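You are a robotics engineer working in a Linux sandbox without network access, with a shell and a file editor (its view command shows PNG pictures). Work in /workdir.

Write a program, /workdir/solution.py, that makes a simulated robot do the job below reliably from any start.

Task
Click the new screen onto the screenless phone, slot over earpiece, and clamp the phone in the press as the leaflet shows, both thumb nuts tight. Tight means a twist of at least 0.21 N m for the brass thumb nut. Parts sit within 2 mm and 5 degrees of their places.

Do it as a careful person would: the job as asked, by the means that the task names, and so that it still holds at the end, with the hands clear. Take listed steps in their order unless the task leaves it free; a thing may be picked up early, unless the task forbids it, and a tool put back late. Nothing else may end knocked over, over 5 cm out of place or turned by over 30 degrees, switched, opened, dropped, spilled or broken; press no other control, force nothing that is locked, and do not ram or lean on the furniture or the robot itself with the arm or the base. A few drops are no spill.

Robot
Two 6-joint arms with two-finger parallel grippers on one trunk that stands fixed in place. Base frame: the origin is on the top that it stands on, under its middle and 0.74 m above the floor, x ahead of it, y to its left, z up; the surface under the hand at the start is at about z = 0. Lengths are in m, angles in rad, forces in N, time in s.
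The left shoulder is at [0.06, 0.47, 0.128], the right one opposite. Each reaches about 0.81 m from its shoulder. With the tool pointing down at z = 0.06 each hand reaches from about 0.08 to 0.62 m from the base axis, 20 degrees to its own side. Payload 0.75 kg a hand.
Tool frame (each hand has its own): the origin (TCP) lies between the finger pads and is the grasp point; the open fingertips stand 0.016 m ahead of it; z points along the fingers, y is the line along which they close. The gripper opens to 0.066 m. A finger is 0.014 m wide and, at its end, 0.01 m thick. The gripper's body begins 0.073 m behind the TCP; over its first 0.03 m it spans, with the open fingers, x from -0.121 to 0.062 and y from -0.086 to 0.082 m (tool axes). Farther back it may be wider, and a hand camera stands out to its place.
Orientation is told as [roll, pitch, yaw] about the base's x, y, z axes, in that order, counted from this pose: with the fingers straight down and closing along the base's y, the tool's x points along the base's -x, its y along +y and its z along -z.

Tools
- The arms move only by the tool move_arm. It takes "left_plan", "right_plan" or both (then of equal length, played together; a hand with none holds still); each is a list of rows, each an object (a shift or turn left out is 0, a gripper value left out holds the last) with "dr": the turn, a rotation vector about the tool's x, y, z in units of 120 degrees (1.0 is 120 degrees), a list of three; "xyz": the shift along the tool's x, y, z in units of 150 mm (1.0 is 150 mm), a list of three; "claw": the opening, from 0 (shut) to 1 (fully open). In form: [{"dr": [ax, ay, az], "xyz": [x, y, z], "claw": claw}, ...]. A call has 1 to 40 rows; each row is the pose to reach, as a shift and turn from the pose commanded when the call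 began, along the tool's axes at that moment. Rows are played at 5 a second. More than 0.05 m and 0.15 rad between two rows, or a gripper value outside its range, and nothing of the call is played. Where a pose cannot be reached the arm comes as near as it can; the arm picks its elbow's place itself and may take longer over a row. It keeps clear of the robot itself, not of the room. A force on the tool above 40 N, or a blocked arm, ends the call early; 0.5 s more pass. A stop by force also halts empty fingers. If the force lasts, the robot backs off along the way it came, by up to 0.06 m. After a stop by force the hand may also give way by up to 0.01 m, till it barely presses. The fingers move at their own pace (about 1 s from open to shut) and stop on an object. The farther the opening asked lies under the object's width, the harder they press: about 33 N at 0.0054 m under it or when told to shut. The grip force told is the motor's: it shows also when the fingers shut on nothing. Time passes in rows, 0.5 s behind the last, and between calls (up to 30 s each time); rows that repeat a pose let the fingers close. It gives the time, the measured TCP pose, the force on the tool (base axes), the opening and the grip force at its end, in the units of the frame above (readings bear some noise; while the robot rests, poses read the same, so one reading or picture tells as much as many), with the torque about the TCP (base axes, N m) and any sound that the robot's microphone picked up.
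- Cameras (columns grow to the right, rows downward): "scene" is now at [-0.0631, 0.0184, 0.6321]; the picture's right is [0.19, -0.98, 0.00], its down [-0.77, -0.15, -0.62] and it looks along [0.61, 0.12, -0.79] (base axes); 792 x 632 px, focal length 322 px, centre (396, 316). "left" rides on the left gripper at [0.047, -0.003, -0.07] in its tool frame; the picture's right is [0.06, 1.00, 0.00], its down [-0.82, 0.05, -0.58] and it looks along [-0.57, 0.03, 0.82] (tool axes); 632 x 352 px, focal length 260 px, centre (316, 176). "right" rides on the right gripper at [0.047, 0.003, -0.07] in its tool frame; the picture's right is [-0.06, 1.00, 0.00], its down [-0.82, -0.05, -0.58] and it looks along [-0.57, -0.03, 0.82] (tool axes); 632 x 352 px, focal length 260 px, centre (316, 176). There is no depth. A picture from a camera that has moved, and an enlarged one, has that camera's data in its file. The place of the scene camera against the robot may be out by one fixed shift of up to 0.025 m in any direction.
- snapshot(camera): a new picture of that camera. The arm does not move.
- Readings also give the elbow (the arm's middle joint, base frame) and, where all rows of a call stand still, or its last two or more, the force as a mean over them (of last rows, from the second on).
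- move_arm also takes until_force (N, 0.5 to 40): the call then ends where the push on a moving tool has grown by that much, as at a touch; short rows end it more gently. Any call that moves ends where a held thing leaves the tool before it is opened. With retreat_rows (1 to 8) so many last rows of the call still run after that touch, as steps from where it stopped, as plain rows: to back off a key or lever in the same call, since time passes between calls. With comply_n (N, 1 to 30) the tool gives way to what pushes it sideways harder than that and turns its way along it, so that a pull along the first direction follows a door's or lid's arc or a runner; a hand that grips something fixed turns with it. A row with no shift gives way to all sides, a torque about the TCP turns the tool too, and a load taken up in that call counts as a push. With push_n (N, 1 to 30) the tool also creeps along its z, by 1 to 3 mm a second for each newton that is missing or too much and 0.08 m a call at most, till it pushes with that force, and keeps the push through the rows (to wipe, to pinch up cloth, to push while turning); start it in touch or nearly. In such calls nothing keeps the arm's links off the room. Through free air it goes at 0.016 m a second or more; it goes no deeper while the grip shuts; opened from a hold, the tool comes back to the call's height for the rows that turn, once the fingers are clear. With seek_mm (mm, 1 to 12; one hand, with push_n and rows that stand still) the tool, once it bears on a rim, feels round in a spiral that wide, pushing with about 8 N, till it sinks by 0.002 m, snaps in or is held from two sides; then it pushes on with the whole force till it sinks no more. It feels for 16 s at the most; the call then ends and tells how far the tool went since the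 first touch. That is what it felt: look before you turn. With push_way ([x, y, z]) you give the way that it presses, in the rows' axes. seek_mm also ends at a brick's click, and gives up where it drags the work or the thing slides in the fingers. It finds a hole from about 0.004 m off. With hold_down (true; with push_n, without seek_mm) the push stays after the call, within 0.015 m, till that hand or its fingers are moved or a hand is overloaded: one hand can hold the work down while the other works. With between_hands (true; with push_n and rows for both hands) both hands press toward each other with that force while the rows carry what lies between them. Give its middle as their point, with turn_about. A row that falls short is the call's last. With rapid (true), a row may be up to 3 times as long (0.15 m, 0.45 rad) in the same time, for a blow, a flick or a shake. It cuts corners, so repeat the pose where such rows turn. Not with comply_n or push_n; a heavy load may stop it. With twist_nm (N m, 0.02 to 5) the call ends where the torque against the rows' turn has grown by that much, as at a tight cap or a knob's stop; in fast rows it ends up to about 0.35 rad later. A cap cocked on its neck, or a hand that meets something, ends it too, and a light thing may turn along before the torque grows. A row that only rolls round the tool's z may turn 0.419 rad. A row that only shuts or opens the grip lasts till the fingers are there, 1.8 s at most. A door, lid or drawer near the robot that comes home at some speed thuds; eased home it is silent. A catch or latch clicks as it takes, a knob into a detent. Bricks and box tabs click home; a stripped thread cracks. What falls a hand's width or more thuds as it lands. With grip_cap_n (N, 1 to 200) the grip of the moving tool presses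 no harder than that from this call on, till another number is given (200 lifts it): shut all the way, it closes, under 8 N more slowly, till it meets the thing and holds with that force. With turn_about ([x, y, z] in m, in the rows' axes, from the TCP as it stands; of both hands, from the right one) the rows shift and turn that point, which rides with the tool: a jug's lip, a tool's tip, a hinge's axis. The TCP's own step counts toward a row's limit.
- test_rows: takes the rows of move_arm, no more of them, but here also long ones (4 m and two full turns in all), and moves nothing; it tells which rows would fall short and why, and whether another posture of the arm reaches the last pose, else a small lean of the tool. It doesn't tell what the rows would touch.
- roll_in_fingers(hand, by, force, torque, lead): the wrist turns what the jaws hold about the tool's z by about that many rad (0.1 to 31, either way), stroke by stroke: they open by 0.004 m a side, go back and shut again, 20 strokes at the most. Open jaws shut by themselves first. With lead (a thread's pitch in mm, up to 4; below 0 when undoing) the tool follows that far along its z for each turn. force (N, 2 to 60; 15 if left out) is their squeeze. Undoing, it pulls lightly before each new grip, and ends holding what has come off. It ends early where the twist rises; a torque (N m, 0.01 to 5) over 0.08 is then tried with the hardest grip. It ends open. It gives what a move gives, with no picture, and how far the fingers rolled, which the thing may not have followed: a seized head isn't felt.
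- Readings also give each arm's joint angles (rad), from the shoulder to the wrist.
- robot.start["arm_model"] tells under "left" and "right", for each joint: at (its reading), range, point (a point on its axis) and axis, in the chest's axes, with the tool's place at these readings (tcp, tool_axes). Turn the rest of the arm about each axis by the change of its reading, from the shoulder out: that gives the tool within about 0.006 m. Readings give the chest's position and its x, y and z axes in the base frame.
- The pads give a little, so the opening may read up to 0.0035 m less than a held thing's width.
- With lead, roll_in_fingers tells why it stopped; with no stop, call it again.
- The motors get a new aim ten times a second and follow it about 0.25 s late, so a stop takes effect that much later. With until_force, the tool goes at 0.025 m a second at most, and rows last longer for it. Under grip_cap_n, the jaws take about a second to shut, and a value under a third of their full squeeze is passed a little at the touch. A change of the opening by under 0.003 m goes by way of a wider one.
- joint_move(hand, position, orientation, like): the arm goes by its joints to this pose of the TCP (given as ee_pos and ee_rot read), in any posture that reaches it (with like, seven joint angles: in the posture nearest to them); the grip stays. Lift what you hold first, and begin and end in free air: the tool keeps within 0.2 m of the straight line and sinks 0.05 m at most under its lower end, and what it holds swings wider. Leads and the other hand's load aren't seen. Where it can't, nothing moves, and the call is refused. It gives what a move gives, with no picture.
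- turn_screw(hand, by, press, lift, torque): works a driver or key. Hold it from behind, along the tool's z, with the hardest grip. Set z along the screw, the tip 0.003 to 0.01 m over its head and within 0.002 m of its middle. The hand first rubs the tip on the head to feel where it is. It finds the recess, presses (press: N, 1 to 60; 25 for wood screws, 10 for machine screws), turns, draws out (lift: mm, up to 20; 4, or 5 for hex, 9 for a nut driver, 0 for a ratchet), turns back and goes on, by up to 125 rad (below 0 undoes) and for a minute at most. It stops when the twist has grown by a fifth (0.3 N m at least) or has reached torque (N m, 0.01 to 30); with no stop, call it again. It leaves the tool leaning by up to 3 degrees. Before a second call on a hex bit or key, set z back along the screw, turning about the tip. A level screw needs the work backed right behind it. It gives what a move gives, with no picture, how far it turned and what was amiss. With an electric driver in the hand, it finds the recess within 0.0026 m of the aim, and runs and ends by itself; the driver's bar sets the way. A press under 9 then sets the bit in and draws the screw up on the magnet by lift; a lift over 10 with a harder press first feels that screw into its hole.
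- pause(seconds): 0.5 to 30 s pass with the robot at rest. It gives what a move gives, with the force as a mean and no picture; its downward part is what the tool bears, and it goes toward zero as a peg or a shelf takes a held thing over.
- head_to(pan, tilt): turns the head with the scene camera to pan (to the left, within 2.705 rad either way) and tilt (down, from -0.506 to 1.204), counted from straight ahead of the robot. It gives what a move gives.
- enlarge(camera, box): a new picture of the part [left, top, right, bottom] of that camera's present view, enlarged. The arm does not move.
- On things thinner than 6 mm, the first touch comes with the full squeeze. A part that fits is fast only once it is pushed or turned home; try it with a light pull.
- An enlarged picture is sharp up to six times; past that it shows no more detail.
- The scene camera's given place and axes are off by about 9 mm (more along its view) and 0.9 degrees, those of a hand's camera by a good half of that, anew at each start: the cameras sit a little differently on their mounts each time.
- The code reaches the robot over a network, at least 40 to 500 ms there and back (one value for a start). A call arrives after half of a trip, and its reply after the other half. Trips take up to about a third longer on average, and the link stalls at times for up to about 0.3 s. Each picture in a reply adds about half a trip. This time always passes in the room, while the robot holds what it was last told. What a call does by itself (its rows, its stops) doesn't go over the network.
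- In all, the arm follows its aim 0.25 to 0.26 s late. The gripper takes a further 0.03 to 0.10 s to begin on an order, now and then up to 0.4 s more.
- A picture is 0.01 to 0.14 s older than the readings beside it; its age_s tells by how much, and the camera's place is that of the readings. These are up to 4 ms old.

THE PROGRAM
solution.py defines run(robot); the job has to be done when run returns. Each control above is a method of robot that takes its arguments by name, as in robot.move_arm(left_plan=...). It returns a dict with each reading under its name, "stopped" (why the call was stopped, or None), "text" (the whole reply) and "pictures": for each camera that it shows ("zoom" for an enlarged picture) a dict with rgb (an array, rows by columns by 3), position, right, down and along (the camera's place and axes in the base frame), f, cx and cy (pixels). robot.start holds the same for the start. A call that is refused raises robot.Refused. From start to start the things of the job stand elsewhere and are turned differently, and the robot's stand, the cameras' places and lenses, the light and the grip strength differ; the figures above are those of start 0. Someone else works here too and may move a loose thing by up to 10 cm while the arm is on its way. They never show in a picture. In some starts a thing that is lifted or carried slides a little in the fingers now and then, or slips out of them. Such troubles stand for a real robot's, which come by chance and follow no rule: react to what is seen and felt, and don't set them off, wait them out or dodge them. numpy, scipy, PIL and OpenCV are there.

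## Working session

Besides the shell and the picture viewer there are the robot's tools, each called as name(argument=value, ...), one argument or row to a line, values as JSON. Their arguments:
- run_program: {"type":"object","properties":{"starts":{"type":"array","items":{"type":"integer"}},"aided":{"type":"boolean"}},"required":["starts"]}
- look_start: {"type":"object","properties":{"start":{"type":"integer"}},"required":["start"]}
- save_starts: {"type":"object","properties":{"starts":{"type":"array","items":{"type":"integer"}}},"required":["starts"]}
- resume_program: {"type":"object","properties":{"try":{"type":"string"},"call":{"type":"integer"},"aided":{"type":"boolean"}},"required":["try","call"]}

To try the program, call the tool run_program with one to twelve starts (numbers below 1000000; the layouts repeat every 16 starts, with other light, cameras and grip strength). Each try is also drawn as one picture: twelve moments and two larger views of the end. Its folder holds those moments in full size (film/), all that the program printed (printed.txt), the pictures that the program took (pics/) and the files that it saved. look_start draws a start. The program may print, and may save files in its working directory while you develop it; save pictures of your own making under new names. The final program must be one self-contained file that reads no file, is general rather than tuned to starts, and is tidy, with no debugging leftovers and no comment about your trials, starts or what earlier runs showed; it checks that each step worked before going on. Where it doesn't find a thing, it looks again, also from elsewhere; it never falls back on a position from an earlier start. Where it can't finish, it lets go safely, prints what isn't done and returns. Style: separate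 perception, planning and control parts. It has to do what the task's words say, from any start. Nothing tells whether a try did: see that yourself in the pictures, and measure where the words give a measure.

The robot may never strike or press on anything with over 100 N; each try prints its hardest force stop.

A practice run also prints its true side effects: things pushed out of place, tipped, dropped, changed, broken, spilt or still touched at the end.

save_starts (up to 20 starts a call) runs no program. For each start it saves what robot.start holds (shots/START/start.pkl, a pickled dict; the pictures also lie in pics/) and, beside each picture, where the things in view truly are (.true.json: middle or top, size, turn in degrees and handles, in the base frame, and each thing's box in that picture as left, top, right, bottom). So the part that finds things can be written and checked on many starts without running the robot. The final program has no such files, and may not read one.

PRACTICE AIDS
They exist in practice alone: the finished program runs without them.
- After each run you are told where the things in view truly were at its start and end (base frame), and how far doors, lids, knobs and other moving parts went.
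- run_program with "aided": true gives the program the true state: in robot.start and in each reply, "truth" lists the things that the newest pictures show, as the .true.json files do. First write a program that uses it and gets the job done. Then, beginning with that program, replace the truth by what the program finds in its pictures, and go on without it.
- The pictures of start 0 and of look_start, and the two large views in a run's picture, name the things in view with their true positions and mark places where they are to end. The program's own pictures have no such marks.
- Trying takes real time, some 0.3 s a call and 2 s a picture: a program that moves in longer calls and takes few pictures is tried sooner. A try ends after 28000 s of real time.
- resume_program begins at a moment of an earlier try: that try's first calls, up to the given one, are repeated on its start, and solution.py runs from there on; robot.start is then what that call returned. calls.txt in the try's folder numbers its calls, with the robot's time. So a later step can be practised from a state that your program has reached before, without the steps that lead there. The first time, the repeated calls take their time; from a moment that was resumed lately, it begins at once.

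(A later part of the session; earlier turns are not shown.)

run_program(
  starts=[304,305,306,307,308,309,310,314,316,318],
)

```text
start 304: the program ran to its end; ended at 911 s after 467 calls; force stops 0; side effects: none; picture: runs/047_start304/film.png
truly, at the start (base frame, m): green phone mould middle [0.169, 0.252, 0.014], turned -137.0 degrees; screenless pink phone middle [0.165, -0.232, 0.018], turned -93.0 degrees; black press pad middle [0.329, 0.379, 0.018], turned -95.0 degrees; red pressure plate middle [0.411, 0.371, 0.019], turned -95.0 degrees; new white screen middle [0.251, -0.236, 0.015], turned -93.0 degrees; brass thumb nut middle [0.141, 0.04, 0.008], turned 117.0 degrees; brass thumb nut middle [0.447, -0.216, 0.008], turned 65.0 degrees; grey screen mat middle [0.242, -0.258, 0.007], turned -93.0 degrees; grey press mat middle [0.327, 0.379, 0.007], turned -95.0 degrees; screen press leaflet middle [0.639, 0.113, 0.133], turned -84.0 degrees
truly, at the end (base frame, m): green phone mould middle [0.32, 0.06, 0.02], turned -90.0 degrees; screenless pink phone middle [0.32, 0.059, 0.025], turned -90.0 degrees; black press pad middle [0.32, 0.06, 0.033], turned -90.0 degrees; red pressure plate middle [0.32, 0.06, 0.042], turned -90.0 degrees; new white screen middle [0.32, 0.059, 0.028], turned -90.0 degrees; brass thumb nut middle [0.32, 0.144, 0.055], turned 78.0 degrees; brass thumb nut middle [0.32, -0.024, 0.055], turned 113.0 degrees; grey press mat middle [0.327, 0.379, 0.007], turned -95.0 degrees; grey screen mat middle [0.242, -0.258, 0.007], turned -93.0 degrees
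Trying again: the mould is not where it was.
Trying again: the nut does not go in.
The screen is on and clamped. The nuts withstood 0.35 and 0.35 N m.
SOUNDS ['snap'] calls 467 real 1308

start 305: the program ran to its end; ended at 452 s after 224 calls; force stops 0; side effects: none; picture: runs/047_start305/film.png
truly, at the start (base frame, m): green phone mould middle [0.186, 0.068, 0.006], turned 131.0 degrees; screenless pink phone middle [0.263, -0.263, 0.018], turned -93.0 degrees; black press pad middle [0.241, 0.3, 0.018], turned -92.0 degrees; red pressure plate middle [0.323, 0.297, 0.019], turned -92.0 degrees; new white screen middle [0.348, -0.268, 0.015], turned -93.0 degrees; brass thumb nut middle [0.072, -0.18, 0.008], turned -164.0 degrees; brass thumb nut middle [0.252, -0.158, 0.008], turned 43.0 degrees; grey screen mat middle [0.339, -0.29, 0.007], turned -93.0 degrees; screen press leaflet middle [0.57, 0.109, 0.133], turned -101.0 degrees; grey press mat middle [0.239, 0.3, 0.007], turned -92.0 degrees
truly, at the end (base frame, m): green phone mould middle [0.32, 0.01, 0.02], turned 90.0 degrees; screenless pink phone middle [0.32, 0.01, 0.026], turned -90.0 degrees; black press pad middle [0.241, 0.3, 0.018], turned -92.0 degrees; red pressure plate middle [0.323, 0.297, 0.019], turned -92.0 degrees; new white screen middle [0.321, 0.01, 0.03], turned -91.0 degrees; brass thumb nut middle [0.072, -0.18, 0.008], turned -164.0 degrees; brass thumb nut middle [0.252, -0.158, 0.008], turned 43.0 degrees; grey press mat middle [0.239, 0.3, 0.007], turned -92.0 degrees; grey screen mat middle [0.339, -0.29, 0.007], turned -93.0 degrees
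Trying again: the mould is not where it was.
Trying again: the screen does not click.
Trying again: the screen does not click.
Trying again: the screen does not click.
Traceback (most recent call last):
  File "solution.py", line 2535, in run
    _say('=== step', k, name); step(); _save(job, k + 1)
                               ~~~~^^
  File "solution.py", line 2320, in click_screen
    raise Trouble('the screen does not click')
<run_path>.Trouble: the screen does not click

SOUNDS ['snap', 'pop'] calls 224 real 826

start 306: the program ran to its end; ended at 759 s after 396 calls; force stops 0; side effects: none; picture: runs/047_start306/film.png
truly, at the start (base frame, m): green phone mould middle [0.211, -0.03, 0.018], turned -68.0 degrees; screenless pink phone middle [0.233, -0.391, 0.018], turned -75.0 degrees; black press pad middle [0.292, 0.243, 0.018], turned -113.0 degrees; red pressure plate middle [0.367, 0.211, 0.019], turned -113.0 degrees; new white screen middle [0.316, -0.369, 0.015], turned -75.0 degrees; brass thumb nut middle [0.046, -0.282, 0.008], turned -72.0 degrees; brass thumb nut middle [0.418, -0.119, 0.008], turned -144.0 degrees; grey screen mat middle [0.314, -0.393, 0.007], turned -75.0 degrees; grey press mat middle [0.29, 0.244, 0.007], turned -113.0 degrees; screen press leaflet middle [0.606, -0.125, 0.133], turned -92.0 degrees
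truly, at the end (base frame, m): green phone mould middle [0.27, -0.09, 0.02], turned -90.0 degrees; screenless pink phone middle [0.27, -0.09, 0.025], turned -90.0 degrees; black press pad middle [0.271, -0.09, 0.033], turned -90.0 degrees; red pressure plate middle [0.27, -0.089, 0.042], turned -90.0 degrees; new white screen middle [0.27, -0.09, 0.028], turned -90.0 degrees; brass thumb nut middle [0.27, -0.006, 0.055], turned -154.0 degrees; brass thumb nut middle [0.27, -0.174, 0.055], turned 140.0 degrees; grey screen mat middle [0.314, -0.393, 0.007], turned -75.0 degrees; grey press mat middle [0.29, 0.244, 0.007], turned -113.0 degrees
The screen is on and clamped. The nuts withstood 0.35 and 0.44 N m.
SOUNDS ['snap'] calls 396 real 1128

start 307: the program ran to its end; ended at 638 s after 412 calls; force stops 0; side effects: none; picture: runs/047_start307/film.png
truly, at the start (base frame, m): green phone mould middle [0.075, 0.223, 0.006], turned -112.0 degrees; screenless pink phone middle [0.271, -0.11, 0.018], turned -95.0 degrees; black press pad middle [0.392, 0.444, 0.018], turned -90.0 degrees; red pressure plate middle [0.474, 0.443, 0.019], turned -90.0 degrees; new white screen middle [0.357, -0.116, 0.015], turned -95.0 degrees; brass thumb nut middle [0.113, 0.078, 0.008], turned -27.0 degrees; brass thumb nut middle [0.351, -0.217, 0.012], turned -169.0 degrees; grey press mat middle [0.39, 0.444, 0.007], turned -90.0 degrees; screen press leaflet middle [0.635, 0.201, 0.133], turned -91.0 degrees; grey screen mat middle [0.347, -0.138, 0.007], turned -95.0 degrees
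truly, at the end (base frame, m): green phone mould middle [0.321, 0.16, 0.02], turned -90.0 degrees; screenless pink phone middle [0.321, 0.16, 0.025], turned -90.0 degrees; black press pad middle [0.32, 0.159, 0.033], turned -90.0 degrees; red pressure plate middle [0.321, 0.159, 0.042], turned -90.0 degrees; new white screen middle [0.321, 0.16, 0.028], turned -90.0 degrees; brass thumb nut middle [0.32, 0.244, 0.055], turned -70.0 degrees; brass thumb nut middle [0.32, 0.076, 0.055], turned 110.0 degrees; grey press mat middle [0.39, 0.444, 0.007], turned -90.0 degrees; grey screen mat middle [0.347, -0.138, 0.007], turned -95.0 degrees; screen press leaflet middle [0.635, 0.201, 0.133], turned -91.0 degrees
Trying again: the nut is not where it was.
The screen is on and clamped. The nuts withstood 0.35 and 0.40 N m.
SOUNDS ['snap', 'pop', 'snap', 'pop', 'snap'] calls 412 real 1067

start 308: the program ran to its end; ended at 570 s after 372 calls; force stops 0; side effects: none; picture: runs/047_start308/film.png
truly, at the start (base frame, m): green phone mould middle [0.128, 0.184, 0.006], turned -170.0 degrees; screenless pink phone middle [0.209, -0.165, 0.018], turned -64.0 degrees; black press pad middle [0.344, 0.474, 0.018], turned -72.0 degrees; red pressure plate middle [0.422, 0.5, 0.019], turned -72.0 degrees; new white screen middle [0.286, -0.127, 0.015], turned -64.0 degrees; brass thumb nut middle [0.397, 0.147, 0.008], turned -31.0 degrees; brass thumb nut middle [0.473, 0.085, 0.008], turned -144.0 degrees; grey press mat middle [0.342, 0.474, 0.007], turned -72.0 degrees; grey screen mat middle [0.288, -0.15, 0.007], turned -64.0 degrees; screen press leaflet middle [0.645, 0.231, 0.133], turned -93.0 degrees
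truly, at the end (base frame, m): green phone mould middle [0.32, 0.16, 0.02], turned 90.0 degrees; screenless pink phone middle [0.32, 0.16, 0.025], turned -90.0 degrees; black press pad middle [0.32, 0.16, 0.033], turned -90.0 degrees; red pressure plate middle [0.321, 0.159, 0.042], turned -90.0 degrees; new white screen middle [0.32, 0.16, 0.028], turned -90.0 degrees; brass thumb nut middle [0.32, 0.244, 0.055], turned -8.0 degrees; brass thumb nut middle [0.32, 0.076, 0.055], turned 141.0 degrees; grey press mat middle [0.342, 0.474, 0.007], turned -72.0 degrees; grey screen mat middle [0.288, -0.15, 0.007], turned -64.0 degrees; screen press leaflet middle [0.645, 0.231, 0.133], turned -93.0 degrees
The screen is on and clamped. The nuts withstood 0.38 and 0.36 N m.
SOUNDS ['snap'] calls 372 real 944

start 309: the program ran to its end; ended at 848 s after 433 calls; force stops 0; side effects: none; picture: runs/047_start309/film.png
truly, at the start (base frame, m): green phone mould middle [0.105, 0.168, 0.006], turned -68.0 degrees; screenless pink phone middle [0.29, -0.305, 0.018], turned -83.0 degrees; black press pad middle [0.291, 0.292, 0.018], turned -112.0 degrees; red pressure plate middle [0.367, 0.262, 0.019], turned -112.0 degrees; new white screen middle [0.375, -0.294, 0.015], turned -83.0 degrees; brass thumb nut middle [0.178, -0.062, 0.008], turned 52.0 degrees; brass thumb nut middle [0.466, 0.022, 0.008], turned 164.0 degrees; grey press mat middle [0.289, 0.293, 0.007], turned -112.0 degrees; grey screen mat middle [0.37, -0.317, 0.007], turned -83.0 degrees; screen press leaflet middle [0.647, -0.027, 0.133], turned -95.0 degrees
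truly, at the end (base frame, m): green phone mould middle [0.32, -0.04, 0.02], turned -90.0 degrees; screenless pink phone middle [0.32, -0.04, 0.025], turned -90.0 degrees; black press pad middle [0.32, -0.04, 0.033], turned -90.0 degrees; red pressure plate middle [0.32, -0.039, 0.042], turned -90.0 degrees; new white screen middle [0.32, -0.04, 0.029], turned -90.0 degrees; brass thumb nut middle [0.32, -0.124, 0.055], turned -31.0 degrees; brass thumb nut middle [0.32, 0.044, 0.055], turned 82.0 degrees; grey screen mat middle [0.37, -0.317, 0.007], turned -83.0 degrees; grey press mat middle [0.289, 0.293, 0.007], turned -112.0 degrees
The screen is on and clamped. The nuts withstood 0.35 and 0.40 N m.
SOUNDS ['snap', 'pop', 'snap', 'pop', 'snap', 'pop', 'snap'] calls 433 real 1190

start 310: the program ran to its end; ended at 769 s after 439 calls; force stops 0; side effects: none; picture: runs/047_start310/film.png
truly, at the start (base frame, m): green phone mould middle [0.283, 0.144, 0.014], turned -180.0 degrees; screenless pink phone middle [0.211, -0.224, 0.018], turned -112.0 degrees; black press pad middle [0.353, 0.338, 0.018], turned -104.0 degrees; red pressure plate middle [0.433, 0.319, 0.019], turned -104.0 degrees; new white screen middle [0.291, -0.256, 0.015], turned -112.0 degrees; brass thumb nut middle [0.511, -0.029, 0.008], turned 33.0 degrees; brass thumb nut middle [0.442, 0.045, 0.008], turned -119.0 degrees; grey press mat middle [0.351, 0.339, 0.007], turned -104.0 degrees; grey screen mat middle [0.275, -0.274, 0.007], turned -112.0 degrees; screen press leaflet middle [0.657, -0.039, 0.133], turned -89.0 degrees
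truly, at the end (base frame, m): green phone mould middle [0.32, 0.009, 0.02], turned 90.0 degrees; screenless pink phone middle [0.32, 0.009, 0.025], turned -90.0 degrees; black press pad middle [0.32, 0.01, 0.033], turned -90.0 degrees; red pressure plate middle [0.32, 0.01, 0.042], turned -90.0 degrees; new white screen middle [0.32, 0.009, 0.028], turned -90.0 degrees; brass thumb nut middle [0.32, -0.074, 0.055], turned -50.0 degrees; brass thumb nut middle [0.32, 0.094, 0.055], turned 155.0 degrees; grey press mat middle [0.351, 0.339, 0.007], turned -104.0 degrees; grey screen mat middle [0.275, -0.274, 0.007], turned -112.0 degrees
The screen is on and clamped. The nuts withstood 0.36 and 0.40 N m.
SOUNDS ['snap', 'pop', 'snap'] calls 439 real 1142

start 314: the program ran to its end; ended at 763 s after 451 calls; force stops 0; side effects: none; picture: runs/047_start314/film.png
truly, at the start (base frame, m): green phone mould middle [0.255, 0.185, 0.016], turned 4.0 degrees; screenless pink phone middle [0.169, -0.178, 0.018], turned -111.0 degrees; black press pad middle [0.347, 0.371, 0.018], turned -100.0 degrees; red pressure plate middle [0.428, 0.358, 0.019], turned -100.0 degrees; new white screen middle [0.249, -0.209, 0.015], turned -111.0 degrees; brass thumb nut middle [0.415, 0.117, 0.008], turned -27.0 degrees; brass thumb nut middle [0.426, -0.16, 0.008], turned 171.0 degrees; grey press mat middle [0.345, 0.372, 0.007], turned -100.0 degrees; grey screen mat middle [0.234, -0.227, 0.007], turned -111.0 degrees; screen press leaflet middle [0.632, 0.032, 0.133], turned -94.0 degrees
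truly, at the end (base frame, m): green phone mould middle [0.32, 0.06, 0.02], turned -90.0 degrees; screenless pink phone middle [0.321, 0.06, 0.025], turned -90.0 degrees; black press pad middle [0.32, 0.061, 0.033], turned -90.0 degrees; red pressure plate middle [0.32, 0.06, 0.042], turned -90.0 degrees; new white screen middle [0.321, 0.06, 0.028], turned -90.0 degrees; brass thumb nut middle [0.32, 0.144, 0.055], turned -100.0 degrees; brass thumb nut middle [0.32, -0.024, 0.055], turned 83.0 degrees; grey press mat middle [0.345, 0.372, 0.007], turned -100.0 degrees; grey screen mat middle [0.234, -0.227, 0.007], turned -111.0 degrees
Trying again: the nut is not where it was.
The screen is on and clamped. The nuts withstood 0.38 and 0.38 N m.
SOUNDS ['snap', 'pop', 'snap', 'pop', 'snap'] calls 451 real 1167

start 316: the program ran to its end; ended at 703 s after 416 calls; force stops 0; side effects: none; picture: runs/047_start316/film.png
truly, at the start (base frame, m): green phone mould middle [0.182, 0.28, 0.014], turned 62.0 degrees; screenless pink phone middle [0.221, -0.282, 0.018], turned -62.0 degrees; black press pad middle [0.318, 0.263, 0.018], turned -107.0 degrees; red pressure plate middle [0.397, 0.239, 0.019], turned -107.0 degrees; new white screen middle [0.297, -0.242, 0.015], turned -62.0 degrees; brass thumb nut middle [0.414, -0.282, 0.012], turned 45.0 degrees; brass thumb nut middle [0.31, -0.342, 0.012], turned 93.0 degrees; grey screen mat middle [0.301, -0.265, 0.007], turned -62.0 degrees; grey press mat middle [0.316, 0.264, 0.007], turned -107.0 degrees; screen press leaflet middle [0.61, 0.027, 0.133], turned -90.0 degrees
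truly, at the end (base frame, m): green phone mould middle [0.269, 0.01, 0.02], turned 90.0 degrees; screenless pink phone middle [0.27, 0.01, 0.025], turned -90.0 degrees; black press pad middle [0.27, 0.009, 0.033], turned -90.0 degrees; red pressure plate middle [0.27, 0.009, 0.042], turned -90.0 degrees; new white screen middle [0.27, 0.01, 0.028], turned -90.0 degrees; brass thumb nut middle [0.27, 0.094, 0.055], turned 2.0 degrees; brass thumb nut middle [0.27, -0.074, 0.055], turned 34.0 degrees; grey screen mat middle [0.301, -0.265, 0.007], turned -62.0 degrees; grey press mat middle [0.316, 0.263, 0.007], turned -107.0 degrees
The screen is on and clamped. The nuts withstood 0.39 and 0.44 N m.
SOUNDS ['snap', 'pop', 'snap'] calls 416 real 1078

start 318: the program ran to its end; ended at 733 s after 437 calls; force stops 0; side effects: none; picture: runs/047_start318/film.png
truly, at the start (base frame, m): green phone mould middle [0.203, 0.222, 0.015], turned -138.0 degrees; screenless pink phone middle [0.206, -0.33, 0.018], turned -95.0 degrees; black press pad middle [0.36, 0.271, 0.018], turned -78.0 degrees; red pressure plate middle [0.441, 0.288, 0.019], turned -78.0 degrees; new white screen middle [0.291, -0.337, 0.015], turned -95.0 degrees; brass thumb nut middle [0.227, -0.125, 0.008], turned -148.0 degrees; brass thumb nut middle [0.344, -0.18, 0.008], turned 59.0 degrees; grey press mat middle [0.358, 0.27, 0.007], turned -78.0 degrees; grey screen mat middle [0.281, -0.359, 0.007], turned -95.0 degrees; screen press leaflet middle [0.644, -0.054, 0.133], turned -88.0 degrees
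truly, at the end (base frame, m): green phone mould middle [0.32, -0.04, 0.02], turned -90.0 degrees; screenless pink phone middle [0.32, -0.04, 0.025], turned -90.0 degrees; black press pad middle [0.32, -0.04, 0.033], turned -90.0 degrees; red pressure plate middle [0.32, -0.04, 0.042], turned -90.0 degrees; new white screen middle [0.32, -0.04, 0.029], turned -90.0 degrees; brass thumb nut middle [0.32, -0.124, 0.055], turned 151.0 degrees; brass thumb nut middle [0.32, 0.044, 0.055], turned 1.0 degrees; grey screen mat middle [0.281, -0.359, 0.007], turned -95.0 degrees; grey press mat middle [0.358, 0.27, 0.007], turned -78.0 degrees
The screen is on and clamped. The nuts withstood 0.35 and 0.37 N m.
SOUNDS ['snap', 'pop', 'snap', 'pop', 'snap', 'pop', 'snap'] calls 437 real 1137
```

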